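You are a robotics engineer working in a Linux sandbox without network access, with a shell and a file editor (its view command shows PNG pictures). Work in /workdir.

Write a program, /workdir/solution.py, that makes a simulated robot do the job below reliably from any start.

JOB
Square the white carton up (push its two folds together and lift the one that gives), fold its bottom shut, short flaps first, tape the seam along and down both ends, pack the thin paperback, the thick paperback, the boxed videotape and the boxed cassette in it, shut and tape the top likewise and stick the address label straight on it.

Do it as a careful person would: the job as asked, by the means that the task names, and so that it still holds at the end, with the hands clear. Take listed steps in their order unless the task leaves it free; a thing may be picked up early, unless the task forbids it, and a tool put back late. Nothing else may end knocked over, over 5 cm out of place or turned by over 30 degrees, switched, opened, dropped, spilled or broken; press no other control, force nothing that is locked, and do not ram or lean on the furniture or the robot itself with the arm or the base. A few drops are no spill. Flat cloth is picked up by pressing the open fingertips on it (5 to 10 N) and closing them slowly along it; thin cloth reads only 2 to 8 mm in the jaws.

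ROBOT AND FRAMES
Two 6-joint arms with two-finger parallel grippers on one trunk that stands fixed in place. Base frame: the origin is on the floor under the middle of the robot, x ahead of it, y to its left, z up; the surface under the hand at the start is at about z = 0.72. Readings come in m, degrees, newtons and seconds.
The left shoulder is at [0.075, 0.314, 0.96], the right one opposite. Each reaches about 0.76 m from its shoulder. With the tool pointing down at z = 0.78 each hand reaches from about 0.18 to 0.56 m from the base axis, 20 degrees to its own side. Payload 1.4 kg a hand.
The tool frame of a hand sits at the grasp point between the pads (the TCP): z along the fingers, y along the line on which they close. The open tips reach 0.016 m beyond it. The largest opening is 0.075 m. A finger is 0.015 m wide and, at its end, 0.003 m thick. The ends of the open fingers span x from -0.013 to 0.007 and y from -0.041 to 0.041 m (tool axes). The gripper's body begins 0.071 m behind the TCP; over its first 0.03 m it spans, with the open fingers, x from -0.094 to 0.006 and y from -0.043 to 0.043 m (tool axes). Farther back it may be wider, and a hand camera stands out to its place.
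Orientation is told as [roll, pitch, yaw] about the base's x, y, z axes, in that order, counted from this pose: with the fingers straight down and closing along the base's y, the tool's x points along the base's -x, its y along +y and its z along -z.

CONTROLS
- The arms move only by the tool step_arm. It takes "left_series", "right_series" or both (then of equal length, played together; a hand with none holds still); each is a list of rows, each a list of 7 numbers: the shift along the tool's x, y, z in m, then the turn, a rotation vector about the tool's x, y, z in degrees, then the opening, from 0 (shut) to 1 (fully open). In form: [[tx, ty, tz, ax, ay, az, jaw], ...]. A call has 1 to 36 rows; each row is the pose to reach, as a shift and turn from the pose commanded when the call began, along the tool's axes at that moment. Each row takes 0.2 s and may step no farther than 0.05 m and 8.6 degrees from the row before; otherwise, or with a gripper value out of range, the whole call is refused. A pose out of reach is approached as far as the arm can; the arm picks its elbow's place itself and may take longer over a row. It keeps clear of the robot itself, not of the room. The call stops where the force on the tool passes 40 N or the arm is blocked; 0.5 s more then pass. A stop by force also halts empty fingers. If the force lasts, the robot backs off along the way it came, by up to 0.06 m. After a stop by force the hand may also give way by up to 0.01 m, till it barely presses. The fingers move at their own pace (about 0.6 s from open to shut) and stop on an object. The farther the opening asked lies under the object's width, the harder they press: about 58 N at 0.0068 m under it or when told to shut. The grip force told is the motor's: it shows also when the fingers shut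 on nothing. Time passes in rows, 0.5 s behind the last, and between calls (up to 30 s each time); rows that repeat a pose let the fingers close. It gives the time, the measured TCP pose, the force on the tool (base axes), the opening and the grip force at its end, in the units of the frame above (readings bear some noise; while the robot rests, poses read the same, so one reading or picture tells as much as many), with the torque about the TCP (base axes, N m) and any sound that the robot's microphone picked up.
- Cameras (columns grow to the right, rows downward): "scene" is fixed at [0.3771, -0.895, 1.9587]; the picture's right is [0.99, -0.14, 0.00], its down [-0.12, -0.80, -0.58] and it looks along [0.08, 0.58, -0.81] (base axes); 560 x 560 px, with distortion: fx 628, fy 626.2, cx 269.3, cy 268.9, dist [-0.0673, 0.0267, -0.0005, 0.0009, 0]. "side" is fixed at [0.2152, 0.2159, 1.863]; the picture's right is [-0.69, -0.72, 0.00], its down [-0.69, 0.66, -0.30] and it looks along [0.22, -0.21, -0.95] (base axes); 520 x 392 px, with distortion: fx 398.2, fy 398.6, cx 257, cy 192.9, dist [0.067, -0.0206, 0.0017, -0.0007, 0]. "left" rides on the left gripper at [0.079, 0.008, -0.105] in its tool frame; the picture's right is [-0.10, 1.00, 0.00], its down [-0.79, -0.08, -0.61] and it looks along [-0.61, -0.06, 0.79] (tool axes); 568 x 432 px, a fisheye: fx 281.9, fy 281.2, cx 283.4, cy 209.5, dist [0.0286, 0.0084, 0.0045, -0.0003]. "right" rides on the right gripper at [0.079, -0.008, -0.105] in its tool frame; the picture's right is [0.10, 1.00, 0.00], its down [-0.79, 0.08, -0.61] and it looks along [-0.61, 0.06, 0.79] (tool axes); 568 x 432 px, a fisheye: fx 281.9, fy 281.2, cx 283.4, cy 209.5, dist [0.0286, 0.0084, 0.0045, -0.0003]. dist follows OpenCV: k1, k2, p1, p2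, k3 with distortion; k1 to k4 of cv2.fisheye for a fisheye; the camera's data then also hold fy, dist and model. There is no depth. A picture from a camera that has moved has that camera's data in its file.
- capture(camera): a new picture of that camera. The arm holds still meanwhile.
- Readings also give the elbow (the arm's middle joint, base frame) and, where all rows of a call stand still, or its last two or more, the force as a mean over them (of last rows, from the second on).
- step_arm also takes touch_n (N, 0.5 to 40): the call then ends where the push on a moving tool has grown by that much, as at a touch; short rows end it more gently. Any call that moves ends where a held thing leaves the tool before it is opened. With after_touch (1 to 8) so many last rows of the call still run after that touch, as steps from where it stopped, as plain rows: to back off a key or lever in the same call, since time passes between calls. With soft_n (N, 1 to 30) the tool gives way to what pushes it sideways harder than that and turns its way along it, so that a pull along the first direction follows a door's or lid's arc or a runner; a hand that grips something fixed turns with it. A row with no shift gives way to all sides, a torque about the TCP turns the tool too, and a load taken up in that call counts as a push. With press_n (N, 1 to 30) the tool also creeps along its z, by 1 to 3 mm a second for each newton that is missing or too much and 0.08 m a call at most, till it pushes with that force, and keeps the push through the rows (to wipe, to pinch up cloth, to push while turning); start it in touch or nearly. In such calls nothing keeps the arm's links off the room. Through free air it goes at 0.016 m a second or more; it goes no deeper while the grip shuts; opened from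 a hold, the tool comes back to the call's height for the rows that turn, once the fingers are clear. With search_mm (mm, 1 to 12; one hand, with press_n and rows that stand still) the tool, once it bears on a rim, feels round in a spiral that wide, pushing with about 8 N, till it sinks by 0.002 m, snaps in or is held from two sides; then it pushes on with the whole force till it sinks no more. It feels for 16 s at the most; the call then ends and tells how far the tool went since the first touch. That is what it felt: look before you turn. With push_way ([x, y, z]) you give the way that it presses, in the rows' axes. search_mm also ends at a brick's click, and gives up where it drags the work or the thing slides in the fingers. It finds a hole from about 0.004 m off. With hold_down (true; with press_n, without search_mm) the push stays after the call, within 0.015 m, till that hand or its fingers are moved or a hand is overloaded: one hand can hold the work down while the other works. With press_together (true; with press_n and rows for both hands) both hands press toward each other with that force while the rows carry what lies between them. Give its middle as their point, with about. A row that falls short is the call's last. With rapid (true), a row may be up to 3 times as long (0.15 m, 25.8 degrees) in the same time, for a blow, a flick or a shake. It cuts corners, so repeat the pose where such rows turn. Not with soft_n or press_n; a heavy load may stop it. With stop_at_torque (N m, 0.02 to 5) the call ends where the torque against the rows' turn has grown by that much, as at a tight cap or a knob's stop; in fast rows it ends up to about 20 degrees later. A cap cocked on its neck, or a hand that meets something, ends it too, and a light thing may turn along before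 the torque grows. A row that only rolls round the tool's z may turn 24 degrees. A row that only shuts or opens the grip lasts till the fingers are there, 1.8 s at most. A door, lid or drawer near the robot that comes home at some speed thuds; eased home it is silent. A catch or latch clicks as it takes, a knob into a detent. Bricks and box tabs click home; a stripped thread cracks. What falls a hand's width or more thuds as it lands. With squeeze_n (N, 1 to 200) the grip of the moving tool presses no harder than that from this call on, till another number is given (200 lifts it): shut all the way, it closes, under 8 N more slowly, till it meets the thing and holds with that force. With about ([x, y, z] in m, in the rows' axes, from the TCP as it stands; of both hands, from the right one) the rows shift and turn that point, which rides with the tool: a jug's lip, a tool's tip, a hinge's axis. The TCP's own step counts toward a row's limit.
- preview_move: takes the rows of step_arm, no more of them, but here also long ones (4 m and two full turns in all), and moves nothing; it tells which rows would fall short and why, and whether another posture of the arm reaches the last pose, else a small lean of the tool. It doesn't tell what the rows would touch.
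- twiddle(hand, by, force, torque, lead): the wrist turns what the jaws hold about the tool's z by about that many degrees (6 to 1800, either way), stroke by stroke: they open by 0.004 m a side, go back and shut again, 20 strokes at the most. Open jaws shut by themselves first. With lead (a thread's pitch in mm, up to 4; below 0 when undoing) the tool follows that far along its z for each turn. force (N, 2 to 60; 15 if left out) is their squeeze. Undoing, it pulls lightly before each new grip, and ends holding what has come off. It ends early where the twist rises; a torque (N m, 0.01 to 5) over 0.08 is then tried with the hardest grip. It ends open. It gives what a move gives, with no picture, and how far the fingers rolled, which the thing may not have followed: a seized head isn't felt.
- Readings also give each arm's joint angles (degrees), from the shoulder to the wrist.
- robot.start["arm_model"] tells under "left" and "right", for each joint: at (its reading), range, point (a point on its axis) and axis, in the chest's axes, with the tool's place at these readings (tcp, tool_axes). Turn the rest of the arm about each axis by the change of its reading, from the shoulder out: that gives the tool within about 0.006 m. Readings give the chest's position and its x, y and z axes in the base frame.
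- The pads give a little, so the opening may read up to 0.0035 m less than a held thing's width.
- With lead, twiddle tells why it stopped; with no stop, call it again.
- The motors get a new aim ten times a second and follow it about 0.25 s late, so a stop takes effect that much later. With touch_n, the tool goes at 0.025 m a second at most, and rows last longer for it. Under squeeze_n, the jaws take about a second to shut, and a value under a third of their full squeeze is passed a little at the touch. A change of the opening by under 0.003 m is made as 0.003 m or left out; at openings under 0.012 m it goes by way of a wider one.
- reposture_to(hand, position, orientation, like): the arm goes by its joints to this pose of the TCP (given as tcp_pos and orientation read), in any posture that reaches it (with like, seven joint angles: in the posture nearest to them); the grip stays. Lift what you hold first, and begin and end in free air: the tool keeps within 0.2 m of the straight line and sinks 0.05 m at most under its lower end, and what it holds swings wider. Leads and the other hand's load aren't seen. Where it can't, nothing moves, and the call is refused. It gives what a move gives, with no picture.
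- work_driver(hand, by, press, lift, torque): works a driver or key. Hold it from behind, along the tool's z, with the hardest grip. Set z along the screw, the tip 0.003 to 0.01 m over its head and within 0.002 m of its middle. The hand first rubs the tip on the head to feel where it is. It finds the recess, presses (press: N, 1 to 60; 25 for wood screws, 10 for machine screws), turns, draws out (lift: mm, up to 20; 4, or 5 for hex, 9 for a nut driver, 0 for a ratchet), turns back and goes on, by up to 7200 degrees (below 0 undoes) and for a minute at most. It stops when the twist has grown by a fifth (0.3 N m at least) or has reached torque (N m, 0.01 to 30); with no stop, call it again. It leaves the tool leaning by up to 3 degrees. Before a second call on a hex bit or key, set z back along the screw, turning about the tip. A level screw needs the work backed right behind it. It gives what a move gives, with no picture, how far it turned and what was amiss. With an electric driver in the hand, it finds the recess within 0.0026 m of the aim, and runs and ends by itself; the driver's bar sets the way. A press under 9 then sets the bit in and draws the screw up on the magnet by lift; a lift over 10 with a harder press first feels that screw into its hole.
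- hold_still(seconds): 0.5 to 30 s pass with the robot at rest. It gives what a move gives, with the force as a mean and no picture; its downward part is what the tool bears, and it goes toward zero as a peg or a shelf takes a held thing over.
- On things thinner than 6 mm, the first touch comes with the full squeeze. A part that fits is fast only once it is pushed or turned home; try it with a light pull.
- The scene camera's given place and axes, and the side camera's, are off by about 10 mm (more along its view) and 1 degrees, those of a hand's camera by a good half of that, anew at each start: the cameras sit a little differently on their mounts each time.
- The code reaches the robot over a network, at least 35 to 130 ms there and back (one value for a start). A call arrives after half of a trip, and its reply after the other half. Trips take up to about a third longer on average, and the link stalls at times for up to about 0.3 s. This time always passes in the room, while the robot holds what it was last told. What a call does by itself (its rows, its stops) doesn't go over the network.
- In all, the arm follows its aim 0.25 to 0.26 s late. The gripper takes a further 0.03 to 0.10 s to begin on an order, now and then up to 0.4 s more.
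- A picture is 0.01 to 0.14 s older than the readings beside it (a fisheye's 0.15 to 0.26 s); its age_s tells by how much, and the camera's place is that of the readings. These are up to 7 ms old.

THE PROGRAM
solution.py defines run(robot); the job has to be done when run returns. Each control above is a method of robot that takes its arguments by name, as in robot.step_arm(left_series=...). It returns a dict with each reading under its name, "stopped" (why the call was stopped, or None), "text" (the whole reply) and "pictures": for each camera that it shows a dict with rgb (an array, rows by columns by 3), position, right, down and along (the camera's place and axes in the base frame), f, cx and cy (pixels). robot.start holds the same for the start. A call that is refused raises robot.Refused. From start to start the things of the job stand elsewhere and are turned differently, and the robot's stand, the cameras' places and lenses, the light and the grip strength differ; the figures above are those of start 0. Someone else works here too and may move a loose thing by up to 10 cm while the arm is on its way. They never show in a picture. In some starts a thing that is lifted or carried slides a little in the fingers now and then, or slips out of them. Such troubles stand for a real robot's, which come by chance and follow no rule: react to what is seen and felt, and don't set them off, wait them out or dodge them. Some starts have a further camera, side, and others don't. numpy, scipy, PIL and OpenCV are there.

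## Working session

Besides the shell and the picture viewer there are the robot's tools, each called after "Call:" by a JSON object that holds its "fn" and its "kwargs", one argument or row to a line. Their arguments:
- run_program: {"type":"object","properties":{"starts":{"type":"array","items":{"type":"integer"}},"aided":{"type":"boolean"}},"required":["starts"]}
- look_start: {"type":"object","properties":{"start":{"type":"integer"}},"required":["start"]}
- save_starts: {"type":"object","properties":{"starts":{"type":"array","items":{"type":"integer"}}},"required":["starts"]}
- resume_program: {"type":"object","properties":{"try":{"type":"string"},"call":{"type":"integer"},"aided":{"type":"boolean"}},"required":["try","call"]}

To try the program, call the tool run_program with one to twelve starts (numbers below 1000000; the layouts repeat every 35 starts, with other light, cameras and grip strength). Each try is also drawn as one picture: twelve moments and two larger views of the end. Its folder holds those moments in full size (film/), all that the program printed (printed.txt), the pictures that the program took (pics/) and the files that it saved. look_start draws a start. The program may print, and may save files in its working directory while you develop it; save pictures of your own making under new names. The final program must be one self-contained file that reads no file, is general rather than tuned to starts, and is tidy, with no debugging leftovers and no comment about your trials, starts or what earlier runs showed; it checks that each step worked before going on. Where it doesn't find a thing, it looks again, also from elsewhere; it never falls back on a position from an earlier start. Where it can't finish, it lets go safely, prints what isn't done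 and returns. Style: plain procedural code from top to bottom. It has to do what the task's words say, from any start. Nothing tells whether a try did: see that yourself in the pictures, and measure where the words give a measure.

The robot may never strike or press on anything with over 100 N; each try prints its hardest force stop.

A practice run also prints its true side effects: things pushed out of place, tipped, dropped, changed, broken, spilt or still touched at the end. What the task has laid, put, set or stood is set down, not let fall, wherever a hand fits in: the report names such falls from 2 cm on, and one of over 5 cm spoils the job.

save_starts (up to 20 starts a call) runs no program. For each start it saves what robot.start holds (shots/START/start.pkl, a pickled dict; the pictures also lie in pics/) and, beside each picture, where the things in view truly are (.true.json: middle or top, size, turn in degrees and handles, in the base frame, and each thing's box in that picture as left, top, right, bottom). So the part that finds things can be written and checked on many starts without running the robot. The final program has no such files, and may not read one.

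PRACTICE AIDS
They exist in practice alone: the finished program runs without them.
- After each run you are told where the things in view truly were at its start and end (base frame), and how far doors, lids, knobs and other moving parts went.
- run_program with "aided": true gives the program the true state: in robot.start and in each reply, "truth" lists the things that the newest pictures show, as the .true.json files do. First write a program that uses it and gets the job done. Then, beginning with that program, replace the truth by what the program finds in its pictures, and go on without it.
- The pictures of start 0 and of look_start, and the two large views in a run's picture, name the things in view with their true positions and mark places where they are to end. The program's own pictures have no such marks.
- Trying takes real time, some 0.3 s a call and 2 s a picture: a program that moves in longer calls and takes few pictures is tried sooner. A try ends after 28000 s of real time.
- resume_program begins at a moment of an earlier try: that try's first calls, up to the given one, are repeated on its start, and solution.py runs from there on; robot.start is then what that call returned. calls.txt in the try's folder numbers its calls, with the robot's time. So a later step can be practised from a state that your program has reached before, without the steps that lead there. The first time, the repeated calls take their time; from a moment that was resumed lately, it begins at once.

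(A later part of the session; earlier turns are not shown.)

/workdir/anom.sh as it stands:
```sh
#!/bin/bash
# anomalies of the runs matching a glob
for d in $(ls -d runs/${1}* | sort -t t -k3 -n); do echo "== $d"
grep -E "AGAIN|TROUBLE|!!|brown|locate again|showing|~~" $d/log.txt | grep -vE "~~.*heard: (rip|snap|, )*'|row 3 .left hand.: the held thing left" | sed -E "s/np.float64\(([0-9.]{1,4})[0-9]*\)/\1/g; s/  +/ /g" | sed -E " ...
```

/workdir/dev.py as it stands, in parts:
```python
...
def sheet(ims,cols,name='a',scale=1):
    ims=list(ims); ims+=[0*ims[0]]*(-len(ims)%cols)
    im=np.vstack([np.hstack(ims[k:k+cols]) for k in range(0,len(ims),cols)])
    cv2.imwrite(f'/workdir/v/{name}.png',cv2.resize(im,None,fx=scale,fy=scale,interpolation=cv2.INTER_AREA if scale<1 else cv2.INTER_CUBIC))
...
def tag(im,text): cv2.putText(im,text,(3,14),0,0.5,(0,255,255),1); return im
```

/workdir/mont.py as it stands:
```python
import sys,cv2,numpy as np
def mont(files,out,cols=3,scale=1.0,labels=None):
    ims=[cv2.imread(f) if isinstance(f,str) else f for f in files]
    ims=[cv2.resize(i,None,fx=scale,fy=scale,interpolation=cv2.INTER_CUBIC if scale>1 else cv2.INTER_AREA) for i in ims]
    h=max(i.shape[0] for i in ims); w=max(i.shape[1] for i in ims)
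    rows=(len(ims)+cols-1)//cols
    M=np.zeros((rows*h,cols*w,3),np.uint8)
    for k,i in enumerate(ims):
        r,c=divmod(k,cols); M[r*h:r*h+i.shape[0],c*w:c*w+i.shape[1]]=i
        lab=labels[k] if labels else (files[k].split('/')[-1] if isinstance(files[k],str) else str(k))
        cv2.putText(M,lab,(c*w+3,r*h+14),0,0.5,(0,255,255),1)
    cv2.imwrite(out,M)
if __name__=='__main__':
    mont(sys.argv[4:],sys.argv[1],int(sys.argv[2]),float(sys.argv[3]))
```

```bash
cd /workdir; ./anom.sh 110 | cut -c1-220 | head -70; tail -60 runs/110_start88/log.txt | cut -c1-220; cat src/label.py
```

```text
== runs/110_start77
 brown [1.0, 1.0, 1.0]| brown [1.0, 1.0, 1.0]| showing 0.0|
== runs/110_start78
 brown [1.0, 1.0, 1.0]| brown [1.0, 1.0, 1.0]| showing 0.0|
== runs/110_start79
 brown [1.0, 1.0, 1.0]| brown [1.0, 1.0, 1.0]| showing 0.0|
== runs/110_start80
 brown [1.0, 1.0, 1.0]| brown [1.0, 1.0, 1.0]| showing 0.0|
== runs/110_start81
 brown [1.0, 1.0, 1.0]| brown [0.61, 1.0, 1.0]| AGAIN the tape doesn't lie along the seam and down both ends| brown [1.0, 1.0, 1.0]| showing 0.0|
== runs/110_start82
 brown [1.0, 1.0, 1.0]| brown [1.0, 1.0, 1.0]| showing 0.0|
== runs/110_start83
 brown [0.57, 1.0, 1.0]| AGAIN the tape doesn't lie along the seam and down both ends| brown [1.0, 1.0, 1.0]| brown [1.0, 1.0, 1.0]| showing 0.0|
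== runs/110_start84
 brown [1.0, 1.0, 1.0]| brown [1.0, 1.0, 1.0]| showing 0.0|
== runs/110_start85
 brown [1.0, 1.0, 1.0]| brown [1.0, 1.0, 1.0]| showing 0.0|
== runs/110_start86
 brown [1.0, 1.0, 1.0]| brown [1.0, 1.0, 1.0]| showing 0.0|
== runs/110_start87
 brown [1.0, 1.0, 1.0]| brown [1.0, 1.0, 1.0]| showing 0.0|
== runs/110_start88
 brown [1.0, 1.0, 1.0]| brown [1.0, 1.0, 1.0]| !! call 794 row 2 (right hand): passed its limit at 346 N (the readings are from after the stop)| ~~ call 794 ['heard: thud']| showing 1.0| TROUBLE the label doesn't lie on 
   see gun [0.  0.4 0. ] 0.6066 0.0218
   R 716 [110.  16.  20.   0.  -4.] is [108.   4.  12.] [108.   3.  14.] beta 20 trim [-0. -0. -3.] carton [0. 0. 1.] -47.0
   see gun [ 0.   0.2 -0. ] 0.565 0.0218
   R 719 [140. -14.  56.   0.   0.] is [140.   2. -18.] [141.   2. -17.] beta 56 trim [-0. -2.  1.] carton [0. 0. 1.] -47.0
   ~~ call 720 ['heard: rip']
   see gun [ 0.3  0.8 -0.6] 0.5686 0.0218
   R 722 [126. -14.  56.  -4.   0.] is [126.  -2. -17.] [128.   3. -16.] beta 56 trim [-0. -1.  2.] carton [0. 0. 1.] -47.0
   ~~ call 723 ['heard: rip']
   see gun [-0.   1.   0.1] 0.579 0.0218
   R 725 [126. -35.  56.  -4.   0.] is [127.  -3. -29.] [129.   1. -29.] beta 56 trim [-0.  1. -2.] carton [0. 0. 1.] -47.0
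   ~~ call 726 ['heard: rip']
   see gun [-0.4  1.1  0.3] 0.5766 0.0218
   R 728 [126. -55.  56.  -4.   0.] is [126.  -0. -54.] [129.   3. -53.] beta 56 trim [-0.  1. -2.] carton [0. 0. 1.] -47.0
   ~~ call 729 ['heard: snap']
   see gun [-0.4  1.9  0.8] 0.5623 0.0218
   R 731 [126. -55.  28.  -3.   0.] is [130.  -4. -50.] [135.  -3. -49.] beta 27 trim [-0.  4. -6.] carton [0. 0. 1.] -47.0
   see gun [ 0.9  1.4 -1.1] 0.5514 0.0218
   R 734 [145. -55.  28.   0.   0.] is [141.   5. -60.] [145.   7. -59.] beta 28 trim [ 3.  1. -2.] carton [0. 0. 1.] -47.0
   see gun [-0.1  1.4  0.2] 0.5704 0.0218
   R 737 [-40.  80.   0.   0.   0.] is [-42.   0.  82.] [-37.   6.  85.] beta 0 trim [ 4.  1. -4.] carton [0. 0. 1.] -47.0
   see gun [-0.1  1.3 -0. ] 0.5715 0.0218
   see gun [-0.8  0.9  1. ] 0.6075 0.0218
   [off] t=1044.8 n=750 at [456. -25. 786.] az 133.8 sh 90 fl [90. 89. 90. 89.] seen 0.81 | err [-0.  1. -0.] 0.7 tilt 90 | b90 f90 l90 l90 r90
   brown [np.float64(1.0), np.float64(1.0), np.float64(1.0)]
#### mark tape the top call 753 t 1052.2
   find gun [ 0.317 -0.443] 37.5 0.26
   room at gun 0.0222
   G taken n 760 handle [ 316. -440.  757.] 37.0 0 w 0.0218 grip [18.  0. -4.] true [17. -2. -4.] rot [ 0.  -0.1  1.3] err [-3.  1.  0.] q [-19.  33. 120.  28.  90. -56.]
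   G carried 0.025 n 762 handle [ 430. -385.  785.] 3.0 1 w 0.0218 grip [18.  0. -4.] true [17.  0. -5.] rot [ 0.  -0.   1.2] err [ 1. -3.  2.] q [-10.  48.  84.  48.  90. -14.]
#### mark put the tape gun back call 764 t 1067.4
   bring 0 1.0
   carry [ 0.442 -0.02  85.353 34.922 40.284 -0.111 30.354 40.507 -0.04 ] 0.017
   [squeezed] t=1086.2 n=775 at [456. -25. 787.] az 133.7 sh 90 fl [90. 90. 90. 89.] seen 0.85 | err [-0.  1.  1.] 0.6 tilt 90 | b90 f90 l90 l90 r90
        l tip [114.   1. -69.] err [ 23.  -5. -18.] rerr [-2. -7. -0.] F [10. -0.  4.] w 0.0
        r tip [-114.    4.  -77.] err [-25.  -0. -12.] rerr [-1.  7. -1.] F [-12.  -3.  -0.] w 0.0
   [carried] t=1099.9 n=783 at [440. -17. 788.] az 84.8 sh 90 fl [90. 91. 90. 90.] seen 0.57 | err [-0. -0.  2.] -0.3 tilt 90 | b90 f90 l90 l90 r90
   bring 1 1.0
   find label [ 0.462 -0.501] 0.2 0.48
   label (array([ 0.462, -0.501,  0.72 ]), 0.25)
   A 787 [ 463. -504.  803.] yaw 1.0 tilt 0 [0.076, 0.114, 0.0] [0.802, 0.804] {}
   pinch 28 0.0483
[under] t=1112.0 
   r p=[ 0.4109 -0.5006  0.809 ] err=[-3.  3.  0.] rerr=[0. 0. 1.] F=[-2.4  1.7  3.8] w=0.0308 q=[-50.  37. 136. -42.  47.  59.]
[lifted] t=1114.0 
   r p=[ 0.4128 -0.5025  0.827 ] err=[-2.  1. -0.] rerr=[-0. -0.  0.] F=[ 0.9 -1.5 -4.8] w=0.0151 q=[-50.  33. 137. -40.  47.  60.]
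   !! call 794 step_arm stopped in row 2 (right hand): the force on the tool passed its limit at 346 N (the readings are from after the stop); the commanded pose is now the m
   ~~ call 794 ['heard: thud']
[shut] t=1114.9 stopped in row 2 (right hand): the force on the tool passed its limit 
   r p=[ 0.3786 -0.6024  1.0463] err=[0. 0. 0.] rerr=[0. 0. 0.] F=[-2.1 -0.5  4.5] w=0.0 q=[-64.  22. 135. -78.  40. 108.]
   A 796 [ 368. -395.  970.] yaw 81.0 tilt 120 [0.076, 0.114, 0.0] [0.91, 1.029] {}
[off] t=1115.8 out of reach
   r p=[ 0.3081 -0.6341  1.2429] err=[0. 0. 0.] rerr=[0. 0. 0.] F=[0.2 1.8 2.2] w=0.0 q=[-69.   8. 127. -89.  60. 118.]
   left 0.0073
   A 800 [ 388. -309.  720.] yaw -25.0 tilt 0 [0.076, 0.114, 0.0] [0.72, 0.721] {}
#### mark peeled call 800 t 1115.8
   A 815 [-322.   42. -132.] yaw 67.1599 tilt 0 [0.076, 0.114, 0.0] [0.72, 0.721] {}
   [labelled] t=1146.8 n=832 at [441.  23. 786.] az 85.6 sh 91 fl [90. 94. 90. 98.] seen 0.77 | err [ 1. -1.  0.] 0.5 tilt 90 | b90 f90 l90 l90 r90
   A 832 [-335.   27. -132.] yaw 69.4109 tilt 0 [0.076, 0.114, 0.0] [0.72, 0.721] {}
   showing 1.0
   TROUBLE the label doesn't lie on the carton


# ---------------------------------------------------------------- the label

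LABEL_TOP, LANE = 0.803, 0.02


def label_pinch(at, way, slope, jaw=0.0):
    """The right hand pinching the label's end at a point while the label runs a level way."""
    return finger(at, axes(cosd(slope) * way - sind(slope) * EZ, y=EZ), jaw)


def scoop(slope, raised, jaw, back=0.0, under=0.0):
    """The lower finger under the label's free end while that is bent up by an angle."""
    way = rot(EZ, S["label"][1]) @ EX
    edge = beside(S["label"], -0.019 - 0.038 * cosd(raised) - back, 0, LABEL_TOP - TABLE + 0.038 * sind(raised) - under)
    R = label_pinch(edge, way, slope)[1]
    return finger(edge + R @ vec(0, jaw * 0.0375, 0.016), R, jaw)


def peel_label(deeper):
    """Lifts the label's free end and pinches it, with the hand as level as there is room for, and peels the label off the feeder."""
    def ways(slope):
        wide = min(1.0, (0.02 + 0.016 * sind(slope)) / cosd(slope) / 0.075)
        return [scoop(slope, 0, wide, 0.022, 0.006), scoop(slope, 0, wide, -deeper, 0.008),
                *[scoop(slope, slope * t, wide + t * (0.2 - wide), -deeper * (1 - t)) for t in (0, 0.25, 0.5, 0.75, 1)],
                scoop(slope, slope, 0), moved(scoop(slope, slope, 0), 0.11 * EZ)]
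    slope = max(range(28, 63, 2), key=lambda slope: min(ease("right", ways(slope), "label"), 0.007))
    log("   pinch", slope, ease("right", ways(slope), "label"))
    before, under, *lifting, shut, off = ways(slope)
    travel("right", before, rest=1)
    if has_moved("label", S["label"], pictures()):
        return
    settle(right=before)
    reach_to("right", under); show("under", ["right"])
    go(right=[moved(way, S["right"]["aim"][0] - under[0]) for way in lifting], step=0.005, rest=1); show("lifted", ["right"])
    go(right=moved(shut, S["right"]["aim"][0] - lifting[-1][0]), rest=2, squeeze_n=200); show("shut", ["right"]); snap(); tl()
    go(right=off, step=0.01); show("off", ["right"])


def take_label():
    for deeper in (0, 0, 0.003, 0.006, -0.003):
        old = S["label"]
        put("label", spot_of("label", pictures() + [view("right", old[0] + 0.083 * EZ)], old[0], 0.12, old[1], 40, ["right"]))
        log("   label", S["label"]); tl()
        peel_label(deeper)
        left = find(pictures("right"), LABEL, S["label"][0], 0.02, S["label"][1], 9)[2]
        log("   left", left); tl()
        if S["right"]["jaw"] == 0 and left < 0.2:
            del S["room"]["label"][1]
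            return
        let_go("right", 1.0, -0.03 * S["right"]["R"][:, 2])
    raise Trouble("the label is not peeled off")


def rub(d, m, force=0.0, above=0.0, jaw=0.0):
    """The left hand's fingertips on the carton's top."""
    return leaning("left", finger(rim_at(d, m, CARD + above), tilted(0, 35, 0), jaw), -force * EZ)


def stick_label():
    """The right hand lays the label on the carton and then holds that still; the left hand smooths the label down."""
    bring(FACING, 0.04, 10)
    take_label()
    mark("peeled")

    def held(d, z, jaw=0.0):
        return label_pinch(rim_at(d, LANE, CARD + z), S["carton"]["R"][:, 0], 30, jaw)
    for _ in range(3):
        travel("right", held(-0.025, 0.11), rest=1)
        if watch("left"):
            break
    for d, z in ((-0.025, 0.085), (-0.025, 0.05), (-0.035, 0.025), (-0.044, 0.006)):
        reach_to("right", held(d, z), 1)
    snap("left"); snap(); tl(1)
    travel("left", rub(0.03, LANE, 0, 0.03))
    go(left=[rub(0.03, LANE), rub(0.03, LANE, 5)], step=0.01, rest=2)
    go(right=[held(-0.044, 0.011, 0.17)] * 3 + [held(-0.09, 0.014, 0.17)] + [held(-0.09, 0.014)] * 3 + [leaning("right", held(-0.09, 0.002), -10 * EZ)], step=0.008)
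    go(left=[rub(0.03, LANE), rub(0.03, LANE, 0, 0.025)])
    for jaw in (0, 0.65):
        go(left=[rub(-0.052, LANE, 0, 0.025, jaw)], rest=1)
        go(left=[rub(-0.052, LANE, 0, 0, jaw), rub(-0.052, LANE, 4, 0, jaw), rub(0.07, LANE, 4, 0, jaw), rub(0.07, LANE, 0, 0.025, jaw)], step=0.01)
    go(right=[held(-0.09, 0.004), held(-0.11, 0.04)], step=0.012)
    locate(); check("labelled"); tl(1)
    showing = brown(S["cams"], np.array([rim_at(d, 0, CARD) for d in np.linspace(-0.035, 0.035, 8)]), EZ)
    log("   showing", showing)
    if showing:
        raise Trouble("the label doesn't lie on the carton")
```

View /workdir/runs/110_start88/film.png

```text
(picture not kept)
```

```bash
cd /workdir; grep -n -E "^79[0-6]" runs/110_start88/calls.txt | cut -c1-900; grep -h -A4 "^\[under\]" runs/110_start*/log.txt | grep -E " r p=" | cut -c1-200; grep -h -A1 "^\[shut\]" runs/110_start*/log.txt | tail -40| grep " r p=" | cut -c1-200;  grep -h "pinch " runs/110_start*/log.txt; ls runs/110_start88/film runs/110_start88/pics | tail -30
```

```text
790:790 1110.1 s capture
791:791 1110.9 s step_arm
792:792 1112.0 s step_arm
793:793 1114.0 s step_arm
794:794 1114.9 s step_arm
795:795 1114.9 s capture
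796:796 1115.0 s capture
   r p=[ 0.4115 -0.4615  0.8082] err=[ 1. -1.  1.] rerr=[-0.  0.  0.] F=[-0.1 -0.1  3.2] w=0.0309 q=[-46.  36. 143. -48.  48.  60.]
   r p=[ 0.4123 -0.4609  0.8248] err=[ 1. -0. -1.] rerr=[-1. -1.  1.] F=[ 0.5 -0.3 -3.9] w=0.0152 q=[-46.  32. 144. -46.  48.  60.]
   r p=[ 0.3426 -0.394   0.808 ] err=[-1.  2. -1.] rerr=[ 0.  0. -0.] F=[0.3 0.6 2.7] w=0.0359 q=[-42.  21. 166. -52.  59.  64.]
   r p=[ 0.3444 -0.3977  0.8316] err=[ 0. -2.  1.] rerr=[-0. -0. -0.] F=[ 0.4  1.6 -4.9] w=0.0151 q=[-42.  11. 165. -43.  60.  64.]
   r p=[ 0.4041 -0.4421  0.8101] err=[-0.  1.  1.] rerr=[-0. -0.  0.] F=[-0.6  0.5 -3.2] w=0.0311 q=[-42.  34. 149. -57.  53.  66.]
   r p=[ 0.4044 -0.4448  0.8277] err=[-1. -2.  0.] rerr=[-0. -0.  0.] F=[-0.2  0.7 -3. ] w=0.0149 q=[-43.  29. 149. -52.  53.  66.]
   r p=[ 0.3287 -0.46    0.8076] err=[-0.  2.  0.] rerr=[0. 0. 0.] F=[ 1.  -1.8 -1.3] w=0.0312 q=[-60.  30. 155. -47.  41.  50.]
   r p=[ 0.33   -0.461   0.8277] err=[0. 1. 2.] rerr=[-0. -0.  0.] F=[ 0.  -1.7 -3.9] w=0.015 q=[-60.  24. 155. -42.  41.  50.]
   r p=[ 0.3792 -0.4489  0.8097] err=[-3.  2.  1.] rerr=[0. 0. 1.] F=[-1.6  0.6  3. ] w=0.0306 q=[-49.  33. 146. -44.  43.  54.]
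   r p=[ 0.3809 -0.452   0.8294] err=[-2. -1.  2.] rerr=[-0. -1.  0.] F=[ 1.1 -0.9 -4.8] w=0.0148 q=[-49.  28. 146. -41.  43.  55.]
   r p=[ 0.3878 -0.4497  0.8089] err=[-1.  1. -1.] rerr=[-1. -0.  0.] F=[ 1.7 -0.4 -4.8] w=0.0314 q=[-47.  33. 152. -56.  50.  62.]
   r p=[ 0.3872 -0.4505  0.8261] err=[-2.  0. -3.] rerr=[-1. -0. -0.] F=[ 0.9  0.3 -4.6] w=0.0153 q=[-48.  28. 152. -51.  50.  62.]
   r p=[ 0.3646 -0.375   0.8091] err=[-2.  1.  1.] rerr=[-0.  0.  0.] F=[-0.5 -0.9  2.8] w=0.0331 q=[-37.  27. 165. -62.  58.  66.]
   r p=[ 0.3649 -0.3757  0.8285] err=[-2.  0. -0.] rerr=[-1. -0.  0.] F=[-0.2  0.2 -4.6] w=0.0152 q=[-38.  20. 165. -56.  58.  66.]
   r p=[ 0.3838 -0.4554  0.8073] err=[-1.  1. -0.] rerr=[0. 0. 0.] F=[ 0.  -0.5  3.6] w=0.0311 q=[-48.  34. 147. -50.  46.  59.]
   r p=[ 0.3852 -0.4556  0.8261] err=[-1.  1. -0.] rerr=[-0. -1.  0.] F=[ 1.2 -2.2 -3.5] w=0.0154 q=[-48.  29. 148. -47.  46.  59.]
   r p=[ 0.339  -0.4037  0.8103] err=[-2.  3.  1.] rerr=[-0.  0.  1.] F=[-2.3  0.4  3.8] w=0.0357 q=[-45.  20. 164. -48.  57.  60.]
   r p=[ 0.3424 -0.4068  0.8318] err=[1. 0. 0.] rerr=[-1. -0.  1.] F=[-0.4  0.6 -4.3] w=0.0152 q=[-45.  12. 163. -40.  57.  61.]
   r p=[ 0.3788 -0.5159  0.8099] err=[-1.  1.  1.] rerr=[ 0. -0.  1.] F=[-2.2  2.   2.4] w=0.0314 q=[-58.  37. 129. -21.  36.  41.]
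   r p=[ 0.3818 -0.5173  0.827 ] err=[ 1. -0. -0.] rerr=[-0. -0.  1.] F=[ 1.  -1.1 -3.8] w=0.0154 q=[-58.  34. 129. -19.  36.  41.]
   r p=[ 0.3227 -0.4344  0.8097] err=[0. 0. 0.] rerr=[ 0.  0. -0.] F=[ 0.  -0.5  0.8] w=0.0379 q=[-53.  20. 156. -31.  50.  49.]
   r p=[ 0.3238 -0.4356  0.8309] err=[ 1. -1. -1.] rerr=[-0. -0. -0.] F=[ 0.  -0.5 -2.9] w=0.015 q=[-53.  13. 155. -24.  50.  49.]
   r p=[ 0.4109 -0.5006  0.809 ] err=[-3.  3.  0.] rerr=[0. 0. 1.] F=[-2.4  1.7  3.8] w=0.0308 q=[-50.  37. 136. -42.  47.  59.]
   r p=[ 0.4128 -0.5025  0.827 ] err=[-2.  1. -0.] rerr=[-0. -0.  0.] F=[ 0.9 -1.5 -4.8] w=0.0151 q=[-50.  33. 137. -40.  47.  60.]
   r p=[ 0.4096 -0.4621  0.8206] err=[ 2. -1.  1.] rerr=[-0.  0. -0.] F=[ 1.1 -1.2  3.9] w=0.0003 q=[-46.  32. 144. -47.  49.  61.]
   r p=[ 0.3398 -0.3967  0.8259] err=[-0. -1.  1.] rerr=[-1.  0. -1.] F=[ 1.5 -0.5  1.1] w=0.0003 q=[-42.  13. 166. -45.  59.  63.]
   r p=[ 0.4015 -0.4451  0.8213] err=[-0. -2.  0.] rerr=[-0.  0. -0.] F=[-0.3 -0.8  3.8] w=0.0002 q=[-43.  30. 149. -53.  53.  66.]
   r p=[ 0.3274 -0.4621  0.8222] err=[ 1. -0.  3.] rerr=[-0. -0.  0.] F=[-1.8 -0.4  5.8] w=0.0002 q=[-60.  25. 155. -42.  40.  49.]
   r p=[ 0.3776 -0.4519  0.8222] err=[-1. -0.  1.] rerr=[-0.  0. -0.] F=[-0.7 -0.6  4.6] w=0.0004 q=[-50.  29. 147. -42.  44.  54.]
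   r p=[ 0.3844 -0.4519  0.822 ] err=[-2. -1. -0.] rerr=[-1.  0. -0.] F=[-0.8 -1.   3.8] w=0.0003 q=[-48.  28. 152. -52.  50.  62.]
   r p=[ 0.3617 -0.3766  0.8236] err=[-2. -1.  1.] rerr=[ 0. -0. -0.] F=[ 1.5 -0.1  4.7] w=0.0004 q=[-38.  21. 166. -57.  58.  66.]
   r p=[ 0.382  -0.4571  0.821 ] err=[-0. -0.  1.] rerr=[-0.  0. -0.] F=[ 0.3 -0.1  3.9] w=0.0003 q=[-48.  30. 148. -47.  47.  59.]
   r p=[ 0.3371 -0.4074  0.8258] err=[-0. -1.  0.] rerr=[-0.  0. -0.] F=[1.6 0.5 4. ] w=0.0004 q=[-46.  13. 164. -42.  57.  61.]
   r p=[ 0.3785 -0.5188  0.8218] err=[ 1. -1.  1.] rerr=[ 0.  0. -0.] F=[-1.   0.   4.3] w=0.0003 q=[-58.  35. 129. -19.  37.  41.]
   r p=[ 0.3203 -0.4363  0.8274] err=[ 2. -2.  1.] rerr=[-0. -0. -0.] F=[2.4 0.3 2.6] w=0.0001 q=[-53.  14. 156. -25.  50.  48.]
   r p=[ 0.3786 -0.6024  1.0463] err=[0. 0. 0.] rerr=[0. 0. 0.] F=[-2.1 -0.5  4.5] w=0.0 q=[-64.  22. 135. -78.  40. 108.]
   pinch 28 0.037
   pinch 36 0.0094
   pinch 28 0.0261
   pinch 28 0.0098
   pinch 28 0.0332
   pinch 28 0.0185
   pinch 32 0.0116
   pinch 28 0.0289
   pinch 36 0.0082
   pinch 28 0.0472
   pinch 38 0.0101
   pinch 28 0.0483
827_side.json
827_side.png
828_right.json
828_right.png
830_scene.json
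830_scene.png
831_side.json
831_side.png
832_left.json
832_left.png
834_scene.json
834_scene.png
835_side.json
835_side.png
836_left.json
836_left.png
841_left.json
841_left.png
842_scene.json
842_scene.png
843_side.json
843_side.png
857_scene.json
857_scene.png
858_side.json
858_side.png
859_left.json
859_left.png
860_right.json
860_right.png
```

```bash
cd /workdir; cat src/move.py
```

```text
# ---------------------------------------------------------------- moving

def note(r):
    """Keeps a reply, and where the hands truly are."""
    S["last"] = r
    for h in HANDS:
        m = S[h]
        m["read"] = np.array(r[h + "_joint angles"])[JOINTS]
        m["width"], m["force"] = r[h + "_width"], np.array(r[h + "_wrist_force"])
        m["lag"] = m.get("sent", m["read"]) - m["read"]
        place(h)
    return r


def place(h):
    m = S[h]
    m["q"] = m["read"] + m["offset"] + droop(h, m["read"]) - FLEX / SOFT * m["lag"]
    m["p"], m["R"] = forward(h, m["q"])[:2]


def stay(h):
    """Follows the robot when it makes the pose that it has reached its command."""
    m = S[h]
    m["sent"] = m["read"]
    m["aim"] = forward(h, m["read"] + m["offset"] + droop(h, m["read"]))[:2]


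def renew(h):
    """Makes the pose that a hand has reached its command, so that the command is known again."""
    r = S["last"]
    try:
        r = S["robot"].reposture_to(hand=h, position=r[h + "_tcp_pos"], orientation=r[h + "_orientation"], like=r[h + "_joint angles"])
    except S["robot"].Refused:
        return
    stay(h)
    note(r)
    S[h]["unsure"] = False


def begin(robot):
    S["robot"] = robot
    S["room"] = {"table": [box((0.6, 0, TABLE - 0.05), (0.75, 2, 0.1))], "trunk": [box((-0.035, 0, 0.665), (0.41, 0.92, 0.41))]}
    S["fixed"] = [name for name in robot.start["pictures"] if name not in HANDS]
    S.update({name: {} for name in S["fixed"]})
    load_arms(robot.start)
    note(robot.start)
    for h in HANDS:
        stay(h)
        S[h].update(jaw=min(1.0, S[h]["width"] / 0.075), load=[], weight=None, unsure=False)


def blend(a, b, t):
    return a[0] + t * (b[0] - a[0]), a[1] @ Rotation.from_rotvec(t * Rotation.from_matrix(a[1].T @ b[1]).as_rotvec()).as_matrix()


def within_reach(h, p, R, margin=4.0):
    """The axes R, rolled and pitched as little as needed for the arm to reach p."""
    q, room = solve(h, p, R)
    if room >= margin:
        return R
    low, high = S[h]["range"][5] + S[h]["offset"][5]
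    q[5] = np.clip(q[5], low + margin, high - margin)
    R = forward(h, q)[1]
    pitches = np.arange(-70, 71)
    across = unit(np.cross(EZ, p - S[h]["shoulder"]))
    choices = Rotation.from_rotvec(np.radians(pitches)[:, None] * across).as_matrix() @ R
    return choices[np.argmax(np.minimum(solve(h, p, choices)[1], margin) - 0.1 * np.abs(pitches))]


def play(tracks, **options):
    """Runs rows of true (position, axes, jaw) for one or both hands."""
    for k in range(0, len(next(iter(tracks.values()))), 36):
        series, before = {}, {h: dict(S[h]) for h in tracks}
        for h, track in tracks.items():
            m = S[h]
            p0, R0 = forward(h, m["sent"])[:2]
            series[h + "_series"] = []
            for p, R, m["jaw"] in track[k:k + 36]:
                q = solve(h, p, R)[0]
                m["sent"], m["aim"] = q - m["offset"] - droop(h, q), (p, R)
                if m["weight"]:
                    m["sent"] = m["sent"] + give(h, q, m["weight"][0] * EZ, p + R @ m["weight"][1])
                p, R = forward(h, m["sent"])[:2]
                series[h + "_series"].append(np.r_[R0.T @ (p - p0), rotvec(R0.T @ R), m["jaw"]].tolist())
        try:
            r = S["robot"].step_arm(**series, **options)
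        except S["robot"].Refused:
            for h in tracks:
                S[h].update(before[h])
            raise Again("a pose is beyond an arm")
        if not r["stopped"] and "out of reach" in r["text"]:
            r["stopped"] = "out of reach"
        for h in (HANDS if "passed its limit" in r["stopped"] else tracks) if r["stopped"] else ():
            S[h]["read"] = np.array(r[h + "_joint angles"])[JOINTS]
            stay(h)
        note(r)
        for h in HANDS:
            S[h]["unsure"] |= bool(r["stopped"]) and "passed its limit" not in r["stopped"]
            if S[h]["load"] and (S[h]["width"] < 0.008 or f"({h} hand): the held thing left" in (r["stopped"] or "")):
                S[h].update(load=[], weight=None)
                raise Dropped(f"the {h} hand lost what it held")
        if r["stopped"]:
            done = k + int(re.search(r"row (\d+)|$", r["stopped"])[1] or 36)
            if "left the tool" in r["stopped"] and done < len(track):
                return go(**{h: track[done:] for h, track in tracks.items()}, **options)
            break
    return r


def rows(ways, step, turn):
    """Cuts lists of way points, one list for each hand, into rows that are short enough."""
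    now = {h: (*S[h]["aim"], S[h]["jaw"]) for h in ways}
    tracks = {h: [] for h in ways}
    for k in range(max(len(w) for w in ways.values())):
        to = {}
        for h, w in ways.items():
            given = (tuple(w[k]) + (None, None))[:3] if k < len(w) else (None, None, None)
            to[h] = tuple(old if new is None else new for old, new in zip(now[h], given))
        n = max(max(1, math.ceil(np.linalg.norm(to[h][0] - now[h][0]) / step - 1e-6),
                    math.ceil(np.linalg.norm(rotvec(now[h][1].T @ to[h][1])) / turn - 1e-6)) for h in ways)
        for h in ways:
            tracks[h] += [(*blend(now[h], to[h], (i + 1) / n), to[h][2]) for i in range(n)]
        now = to
    return tracks


def go(left=None, right=None, step=0.03, turn=7.0, rest=0, **options):
    """Moves through lists of way points (position, axes, jaw); None keeps a part as it is."""
    ways = {h: w if isinstance(w, list) else [w] for h, w in (("left", left), ("right", right)) if w is not None}
    tracks = {h: [(p, within_reach(h, p, R), jaw) for p, R, jaw in track] for h, track in rows(ways, step, turn).items()}
    return play({h: track + track[-1:] * rest for h, track in rows(tracks, 0.047, 8.1).items()}, **options)


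def other(h):
    return HANDS[1 - HANDS.index(h)]


def obstacles(*without):
    return [b for name, boxes in S["room"].items() if name not in without for b in boxes]


def route(h, goal, margin=0.025):
    """Way points to a pose along straight lines of the joints, with a detour where something is in the way."""
    jaw, boxes = max(S[h]["jaw"], goal[2]), obstacles()
    fellow = arm_balls(other(h), *S[other(h)]["aim"], S[other(h)]["jaw"])[::2]

    def clearance(q):
        balls = arm_balls(h, *forward(h, q)[:2], jaw, q)
        return min(gap(balls, boxes), between(balls[::2], fellow) - 0.02)

    def joints(p, R, up=0.0, back=0.0):
        p = p + up * EZ + back * unit((S[h]["shoulder"] - p) * vec(1, 1, 0))
        low, high = S[h]["range"].T + S[h]["offset"]
        return np.clip(solve(h, p, within_reach(h, p, R, 8))[0], low + 5, high - 5)

    a, b = S[h]["aim"], (goal[0], within_reach(h, *goal[:2]))
    qa, qb = solve(h, *a)[0], solve(h, *b)[0]
    ca, cb = min(margin, clearance(qa)), min(margin, clearance(qb))
    detours = [[]]
    for up, back in ((0.04, 0), (0.08, 0), (0.08, 0.06), (0.13, 0.03), (0.13, 0.1), (0.2, 0.06), (0.2, 0.14), (0.27, 0.1)):
        ua, ub = joints(*a, up, back * 0.5), joints(*b, up, back * 0.5)
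        detours += [[ub], [ua], [ua, ub], [ua, joints(*blend(a, b, 0.5), up * 1.3, back), ub]]
    best = (-1.0, None)
    for via in detours:
        stops = [qa] + via + [qb]
        path = np.vstack([np.linspace(p, q, 2 + int(np.abs(q - p).max() / 5))[1:] for p, q in zip(stops, stops[1:])])
        worst = 0.0
        for i in np.random.default_rng(0).permutation(len(path)):
            need = min(margin, ca + 0.0006 * np.abs(path[i] - qa).max(), cb + 0.0006 * np.abs(path[i] - qb).max())
            worst = min(worst, clearance(path[i]) - need)
            if worst < best[0]:
                break
        if worst > best[0]:
            best = (worst, path)
        if worst > -0.002:
            break
    return [forward(h, q)[:2] + (goal[2],) for q in best[1][:-1]] + [b + (goal[2],)]


def travel(h, goal, **options):
    return go(**{h: route(h, goal)}, step=0.045, turn=8.0, **options)


def finger(p, R, jaw, side=0):
    """The way point that puts the outer corner of one finger's end (side 1 or -1), or the point between both, at p."""
    return np.asarray(p) - R @ vec(0.001, side * (jaw * 0.0375 + 0.0023), 0.016), R, jaw


def finger_now(h, side=0):
    return S[h]["p"] + S[h]["R"] @ vec(0.001, side * (S[h]["width"] / 2 + 0.0023), 0.016)


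def moved(way, shift, jaw=None):
    return way[0] + shift, way[1], way[2] if jaw is None else jaw


def ease(h, ways, *without):
    """How well a hand can take way points: the least of its room in the joints (3 mm a degree) and its gap to things."""
    least, boxes = 1.0, obstacles(*without)
    for p, R, jaw in ways:
        q, room = solve(h, p, R)
        if room < 0:
            return room / 1000
        least = min(least, room / 300, gap(arm_balls(h, p, R, jaw, q), boxes))
    return least


def leaning(h, way, force, at=None):
    """The way point to command so that the hand stays at `way` while it pushes with `force` at the point `at`."""
    p, R = way[:2]
    q = solve(h, p, within_reach(h, p, R))[0]
    p0, R0 = forward(h, q)[:2]
    p1, R1 = forward(h, q + give(h, q, force, p + R @ FINGER_END if at is None else at))[:2]
    return (p + p1 - p0, R1 @ R0.T @ R) + tuple(way[2:])


def settle(most=0.025, times=2, **ways):
    """Commands beyond way points by what the soft arms lack, till the fingertips are there; after overshooting, by less."""
    lacked, gain = dict.fromkeys(ways, np.zeros(3)), dict.fromkeys(ways, 0.9)
    for _ in range(times):
        moves = {}
        for h, (p, R, jaw) in ways.items():
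            lack = p + R @ FINGER_END - S[h]["p"] - S[h]["R"] @ FINGER_END
            gain[h] *= 0.5 if lack @ lacked[h] < -0.4 * lacked[h] @ lacked[h] else 1
            beyond, lacked[h] = S[h]["aim"][0] + gain[h] * lack - p, lack
            if np.linalg.norm(lack) > 0.0025:
                moves[h] = (p + beyond * min(1.0, most / np.linalg.norm(beyond)), S[h]["aim"][1], jaw)
        if not moves or S["last"]["stopped"]:
            return
        go(**moves, step=0.003)


def reach_to(h, way, times=3, step=0.015):
    """Goes to a way point from near by, commanding beyond it by what the hand lacks."""
    m = S[h]
    lack = m["aim"][0] - m["p"] + (m["aim"][1] - m["R"]) @ FINGER_END
    go(**{h: moved(way, lack * vec(0.8, 0.8, 0))}, step=step, rest=1)
    settle(times=times, **{h: way})


def let_go(h, jaw, *shifts):
    """Opens a hand where it is, and draws it away."""
    S[h].update(load=[], weight=None)
    p, R = S[h]["aim"]
    go(**{h: [(p, R)] + [(p, R, jaw)] * 3 + [(p + shift,) for shift in shifts]}, step=0.02)


def withdraw():
    """Lets the hands go slack and lifts them off whatever they touch."""
    for h in HANDS:
        go(**{h: (S[h]["p"], S[h]["R"])}, step=0.02)
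        if not S[h]["load"]:
            let_go(h, min(1.0, S[h]["width"] / 0.075 + 0.25), 0.03 * (EZ - S[h]["R"][:, 2]))


def search(merit, starts, spread, tries=120):
    """The numbers near one of the starts that have the most merit, and that merit."""
    dice = np.random.default_rng(1)
    best = sorted(((merit(vec(*x)), vec(*x)) for x in starts), key=lambda b: -b[0])[:3]
    for k in range(tries):
        i = k % len(best) if k < 0.6 * tries else int(np.argmax([b[0] for b in best]))
        x = best[i][1] + dice.normal(size=len(spread)) * spread * (1.1 - k / tries) * (dice.random(len(spread)) < 0.7)
        best[i] = max(best[i], (merit(x), x), key=lambda b: b[0])
    return max(best, key=lambda b: b[0])[::-1]
```

```bash
cd /workdir; ls runs/110_start88/ runs/110_start88/film; ls runs/110_start88/pics | sed 's/.png//;s/.json//' | sort -u | tail -32 | tr '\n' ' '; grep -n "mark" runs/110_start88/log.txt | tail -5; sed -n 775,800p runs/110_start88/calls.txt; cat src/dbg.py | head -120
```

```text
runs/110_start88/:
calls.txt
film
film.png
log.txt
look_0001_scene.pkl
look_0002_side.pkl
look_0004_left.pkl
look_0005_right.pkl
look_0007_left.pkl
look_0008_right.pkl
look_0010_left.pkl
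look_0011_right.pkl
look_0013_left.pkl
look_0014_right.pkl
look_0016_left.pkl
look_0017_right.pkl
look_0019_left.pkl
look_0020_right.pkl
look_0022_left.pkl
look_0023_right.pkl
look_0025_left.pkl
look_0026_right.pkl
look_0028_left.pkl
look_0029_right.pkl
look_0032_scene.pkl
look_0033_side.pkl
look_0034_left.pkl
look_0035_right.pkl
look_0043_scene.pkl
look_0044_side.pkl
look_0045_left.pkl
look_0046_right.pkl
look_0049_scene.pkl
look_0050_side.pkl
look_0051_left.pkl
look_0052_right.pkl
look_0093_scene.pkl
look_0094_side.pkl
look_0095_left.pkl
look_0096_right.pkl
look_0099_scene.pkl
look_0100_side.pkl
look_0101_left.pkl
look_0102_right.pkl
look_0104_scene.pkl
look_0105_side.pkl
look_0106_right.pkl
look_0116_scene.pkl
look_0117_side.pkl
look_0118_left.pkl
look_0119_right.pkl
look_0122_scene.pkl
look_0123_side.pkl
look_0124_left.pkl
look_0125_right.pkl
look_0127_scene.pkl
look_0128_side.pkl
look_0129_left.pkl
look_0137_scene.pkl
look_0138_side.pkl
look_0139_left.pkl
look_0140_right.pkl
look_0142_scene.pkl
look_0143_side.pkl
look_0144_left.pkl
look_0149_scene.pkl
look_0150_side.pkl
look_0151_left.pkl
look_0154_scene.pkl
look_0155_side.pkl
look_0157_scene.pkl
look_0158_side.pkl
look_0160_scene.pkl
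look_0161_side.pkl
look_0165_scene.pkl
look_0166_side.pkl
look_0171_scene.pkl
look_0172_side.pkl
look_0177_scene.pkl
look_0178_side.pkl
look_0183_scene.pkl
look_0184_side.pkl
look_0185_left.pkl
look_0186_right.pkl
look_0189_scene.pkl
look_0190_side.pkl
look_0196_scene.pkl
look_0197_side.pkl
look_0198_left.pkl
look_0199_right.pkl
look_0201_scene.pkl
look_0202_side.pkl
look_0203_right.pkl
look_0209_scene.pkl
look_0210_side.pkl
look_0214_scene.pkl
look_0215_side.pkl
look_0216_right.pkl
look_0223_right.pkl
look_0228_scene.pkl
look_0229_side.pkl
look_0230_left.pkl
look_0231_right.pkl
look_0233_scene.pkl
look_0234_side.pkl
look_0235_right.pkl
look_0239_scene.pkl
look_0240_side.pkl
look_0241_right.pkl
look_0243_scene.pkl
look_0244_side.pkl
look_0245_right.pkl
look_0251_right.pkl
look_0253_right.pkl
look_0255_right.pkl
look_0256_side.pkl
look_0258_right.pkl
look_0259_side.pkl
look_0261_right.pkl
look_0262_side.pkl
look_0264_right.pkl
look_0265_side.pkl
look_0267_right.pkl
look_0268_side.pkl
look_0270_right.pkl
look_0271_side.pkl
look_0273_right.pkl
look_0274_side.pkl
look_0276_right.pkl
look_0277_side.pkl
look_0279_right.pkl
look_0280_side.pkl
look_0284_scene.pkl
look_0285_side.pkl
look_0287_right.pkl
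look_0288_side.pkl
look_0290_right.pkl
look_0291_side.pkl
look_0293_right.pkl
look_0294_side.pkl
look_0296_right.pkl
look_0297_side.pkl
look_0299_right.pkl
look_0300_side.pkl
look_0302_right.pkl
look_0303_side.pkl
look_0305_right.pkl
look_0306_side.pkl
look_0308_right.pkl
look_0309_side.pkl
look_0311_right.pkl
look_0312_side.pkl
look_0314_right.pkl
look_0317_right.pkl
look_0322_scene.pkl
look_0323_side.pkl
look_0324_left.pkl
look_0325_right.pkl
look_0327_right.pkl
look_0330_left.pkl
look_0334_scene.pkl
look_0335_side.pkl
look_0336_left.pkl
look_0337_right.pkl
look_0340_scene.pkl
look_0341_side.pkl
look_0347_scene.pkl
look_0348_side.pkl
look_0349_left.pkl
look_0350_right.pkl
look_0353_scene.pkl
look_0354_side.pkl
look_0360_scene.pkl
look_0361_side.pkl
look_0362_left.pkl
look_0363_right.pkl
look_0366_scene.pkl
look_0367_side.pkl
look_0368_left.pkl
look_0369_right.pkl
look_0371_scene.pkl
look_0372_side.pkl
look_0373_right.pkl
look_0383_scene.pkl
look_0384_side.pkl
look_0385_left.pkl
look_0386_right.pkl
look_0388_left.pkl
look_0389_scene.pkl
look_0390_side.pkl
look_0392_scene.pkl
look_0393_side.pkl
look_0394_left.pkl
look_0412_left.pkl
look_0413_scene.pkl
look_0414_side.pkl
look_0417_scene.pkl
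look_0418_side.pkl
look_0419_left.pkl
look_0420_right.pkl
look_0422_scene.pkl
look_0423_side.pkl
look_0424_left.pkl
look_0428_left.pkl
look_0430_left.pkl
look_0432_scene.pkl
look_0433_side.pkl
look_0434_right.pkl
look_0435_left.pkl
look_0446_scene.pkl
look_0447_side.pkl
look_0450_scene.pkl
look_0451_side.pkl
look_0452_left.pkl
look_0453_right.pkl
look_0455_scene.pkl
look_0456_side.pkl
look_0457_left.pkl
look_0461_left.pkl
look_0463_left.pkl
look_0465_scene.pkl
look_0466_side.pkl
look_0467_right.pkl
look_0468_left.pkl
look_0479_scene.pkl
look_0480_side.pkl
look_0482_left.pkl
look_0483_scene.pkl
look_0484_side.pkl
look_0486_scene.pkl
look_0487_side.pkl
look_0488_left.pkl
look_0501_left.pkl
look_0502_scene.pkl
look_0503_side.pkl
look_0506_scene.pkl
look_0507_side.pkl
look_0508_left.pkl
look_0509_right.pkl
look_0511_scene.pkl
look_0512_side.pkl
look_0513_left.pkl
look_0517_left.pkl
look_0519_left.pkl
look_0521_scene.pkl
look_0522_side.pkl
look_0523_right.pkl
look_0524_left.pkl
look_0535_scene.pkl
look_0536_side.pkl
look_0539_scene.pkl
look_0540_side.pkl
look_0541_left.pkl
look_0542_right.pkl
look_0544_scene.pkl
look_0545_side.pkl
look_0546_left.pkl
look_0550_left.pkl
look_0552_left.pkl
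look_0554_scene.pkl
look_0555_side.pkl
look_0556_right.pkl
look_0557_left.pkl
look_0568_scene.pkl
look_0569_side.pkl
look_0572_scene.pkl
look_0573_side.pkl
look_0574_left.pkl
look_0575_right.pkl
look_0577_scene.pkl
look_0578_side.pkl
look_0579_left.pkl
look_0587_scene.pkl
look_0588_side.pkl
look_0589_left.pkl
look_0590_right.pkl
look_0592_scene.pkl
look_0593_side.pkl
look_0594_left.pkl
look_0599_scene.pkl
look_0600_side.pkl
look_0601_left.pkl
look_0604_scene.pkl
look_0605_side.pkl
look_0607_scene.pkl
look_0608_side.pkl
look_0610_scene.pkl
look_0611_side.pkl
look_0616_scene.pkl
look_0617_side.pkl
look_0622_scene.pkl
look_0623_side.pkl
look_0628_scene.pkl
look_0629_side.pkl
look_0634_scene.pkl
look_0635_side.pkl
look_0636_left.pkl
look_0637_right.pkl
look_0639_scene.pkl
look_0640_side.pkl
look_0641_right.pkl
look_0647_scene.pkl
look_0648_side.pkl
look_0653_scene.pkl
look_0654_side.pkl
look_0655_left.pkl
look_0656_right.pkl
look_0658_scene.pkl
look_0659_side.pkl
look_0660_right.pkl
look_0665_scene.pkl
look_0666_side.pkl
look_0667_right.pkl
look_0669_scene.pkl
look_0670_side.pkl
look_0671_right.pkl
look_0676_right.pkl
look_0678_right.pkl
look_0680_right.pkl
look_0681_side.pkl
look_0683_right.pkl
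look_0684_side.pkl
look_0686_right.pkl
look_0687_side.pkl
look_0689_right.pkl
look_0690_side.pkl
look_0692_right.pkl
look_0693_side.pkl
look_0695_right.pkl
look_0696_side.pkl
look_0698_right.pkl
look_0699_side.pkl
look_0701_right.pkl
look_0702_side.pkl
look_0704_right.pkl
look_0705_side.pkl
look_0709_scene.pkl
look_0710_side.pkl
look_0712_right.pkl
look_0713_side.pkl
look_0715_right.pkl
look_0716_side.pkl
look_0718_right.pkl
look_0719_side.pkl
look_0721_right.pkl
look_0722_side.pkl
look_0724_right.pkl
look_0725_side.pkl
look_0727_right.pkl
look_0728_side.pkl
look_0730_right.pkl
look_0731_side.pkl
look_0733_right.pkl
look_0734_side.pkl
look_0736_right.pkl
look_0737_side.pkl
look_0739_right.pkl
look_0742_right.pkl
look_0747_scene.pkl
look_0748_side.pkl
look_0749_left.pkl
look_0750_right.pkl
look_0752_right.pkl
look_0755_scene.pkl
look_0756_side.pkl
look_0757_right.pkl
look_0762_right.pkl
look_0767_scene.pkl
look_0768_side.pkl
look_0769_left.pkl
look_0770_right.pkl
look_0773_scene.pkl
look_0774_side.pkl
look_0780_scene.pkl
look_0781_side.pkl
look_0782_left.pkl
look_0783_right.pkl
look_0784_scene.pkl
look_0785_side.pkl
look_0787_right.pkl
look_0789_scene.pkl
look_0790_side.pkl
look_0795_scene.pkl
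look_0796_side.pkl
look_0798_scene.pkl
look_0799_side.pkl
look_0800_right.pkl
look_0802_scene.pkl
look_0803_side.pkl
look_0804_left.pkl
look_0806_scene.pkl
look_0807_side.pkl
look_0808_left.pkl
look_0813_left.pkl
look_0814_scene.pkl
look_0815_side.pkl
look_0829_scene.pkl
look_0830_side.pkl
look_0831_left.pkl
look_0832_right.pkl
pics
printed.txt
solution.py
states.pkl

runs/110_start88/film:
00_0s.png
01_217s.png
02_557s.png
03_672s.png
04_758s.png
05_850s.png
06_895s.png
07_950s.png
08_1055s.png
09_1101s.png
10_1121s.png
11_1161s.png
796_side 797_left 798_right 801_scene 802_side 808_scene 809_side 810_left 811_right 812_scene 813_side 815_right 817_scene 818_side 823_scene 824_side 826_scene 827_side 828_right 830_scene 831_side 832_left 834_scene 835_side 836_left 841_left 842_scene 843_side 857_scene 858_side 859_left 860_right 308:#### mark held call 667 t 943.5
341:#### mark hold call 710 t 991.8
370:#### mark tape the top call 753 t 1052.2
375:#### mark put the tape gun back call 764 t 1067.4
400:#### mark peeled call 800 t 1115.8
775 1086.2 s step_arm
776 1090.5 s step_arm
777 1091.9 s step_arm
778 1095.7 s step_arm
779 1099.9 s step_arm
780 1100.0 s capture
781 1100.1 s capture
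782 1100.1 s capture
783 1100.2 s capture
784 1101.2 s capture
785 1101.3 s capture
786 1104.1 s step_arm
787 1104.1 s capture
788 1110.0 s step_arm
789 1110.0 s capture
790 1110.1 s capture
791 1110.9 s step_arm
792 1112.0 s step_arm
793 1114.0 s step_arm
794 1114.9 s step_arm
795 1114.9 s capture
796 1115.0 s capture
797 1115.8 s step_arm
798 1115.8 s capture
799 1115.9 s capture
800 1116.0 s capture


# ---------------------------------------------------------------- debugging
import pickle as _pickle, base64 as _b64, zlib as _zlib
np.set_printoptions(precision=4, suppress=True, linewidth=200)
_shots = [0]
_RESUME = None


def log(*a):
    a = [round(float(x), 4) if isinstance(x, (float, np.floating)) else x for x in a]
    with open("log.txt", "a") as f:
        print(*a, file=f)


def show(tag, hands=HANDS):
    r = S["last"]
    out = f"[{tag}] t={r.get('time')} {(r.get('stopped') or '')[:70]}"
    for h in hands:
        m = S[h]
        out += f"\n   {h[0]} p={m['p']} err={np.round((m['p'] - m['aim'][0]) * 1000)} rerr={np.round(rotvec(m['R'] @ m['aim'][1].T))} F={m['force']} w={m['width']} q={np.round(m['q'])}"
    log(out)


def snap(*names):
    return [look(n) for n in names or S["fixed"] if n in S]


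def truth():
    return S["truth"]


def tt(tag=""):
    out = f"   T {tag} t={S['last'].get('time')}:"
    parts = []
    for n, t in truth().items():
        if not t.get("fresh"):
            continue
        if n == "white carton":
            out += f" C{t['centre']} yaw {t['yaw']} tilt {t['tilt']};"
        elif "now" in t:
            w = n.split()
            parts.append(f"{w[3][0]}{w[2][0]}={t['now']:g}")
    log(out, " ".join(sorted(parts)))


class _Proxy:
    def __init__(self, robot, n):
        self._r, self.n, self.start, self.Refused = robot, n, robot.start, robot.Refused

    def __getattr__(self, name):
        f = getattr(self._r, name)

        def call(**kw):
            _save()
            r = f(**kw)
            self.n += 1
            _seen(r)
            if r.get("stopped") and "as much as was asked" not in r["stopped"]:
                log("   !! call", self.n, name, r["stopped"][:150])
            if "sound" in r.get("text", "") or "heard" in r.get("text", ""):
                log("   ~~ call", self.n, [l for l in r["text"].split("\n") if "sound" in l or "heard" in l])
            return r
        return call


def _seen(r):
    for t in S.setdefault("truth", {}).values():
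        t["fresh"] = False
    for t in r.get("truth") or []:
        S["truth"][t["name"]] = dict(t, fresh=True)


_saved = set()
def _save(force=False):
    if S["robot"].n in _saved and not force:
        return
    _saved.add(S["robot"].n)
    st = {k: v for k, v in S.items() if k not in ("robot", "cams")}
    st["last"] = {k: v for k, v in st["last"].items() if k != "pictures"}
    with open("states.pkl", "ab") as f:
        _pickle.dump((S["robot"].n, st), f)


_play = play
def play(tracks, **options):
    _save()
    return _play(tracks, **options)


def mark(name):
    _save(True)
    log("#### mark", name, "call", S["robot"].n, "t", S["last"].get("time"))


_begin = begin
def begin(robot):
    if _RESUME:
        states = _pickle.loads(_zlib.decompress(_b64.b64decode(_RESUME)))
        key = lambda r: np.r_[r["left_joint angles"], r["right_joint angles"], r["time"]]
        n, st = min(states, key=lambda s: np.abs(key(s[1]["last"]) - key(robot.start)).sum())
        S.update(st)
        S["room"]["trunk"] = [box((-0.035, 0, 0.665), (0.41, 0.92, 0.41))]
        for h in HANDS:
            S[h] = {**dict(load=[], weight=None, unsure=False), **S[h]}
        S["robot"] = _Proxy(robot, n)
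        note(robot.start if "left_joint angles" in robot.start else S["last"])
    else:
        _begin(_Proxy(robot, 0))
    _seen(robot.start)
    return S["robot"]


_look = look
def look(h):
    cam = _look(h)
    ok, jpg = cv2.imencode(".png", cam["rgb"])
    _pickle.dump(dict(cam=dict(cam, rgb=jpg), truth=S.get("truth"), n=S["robot"].n, state={k: v for k, v in S.items() if k not in ('robot', 'last', 'truth', 'cams')}), open(f"look_{S['robot'].n:04d}_{h}.pkl", "wb"))
    return cam
```

```bash
cd /workdir; rm -f v/a.png; python3 - <<'E'
exec(open('dev.py').read())
import pickle
ims=[]
for n,c in ((787,'right'),(789,'scene'),(790,'side'),(795,'scene'),(796,'side'),(800,'right')):
    d=pickle.load(open(f'runs/110_start88/look_{n:04d}_{c}.pkl','rb'))
    im=cv2.imdecode(d['cam']['rgb'],1)
    ims.append(tag(cv2.resize(im,(480,420)),f"{n} {c}") if 0 else cv2.resize(im,(480,420)))
sheet(ims,3)
E
```

```text
(no output)
```

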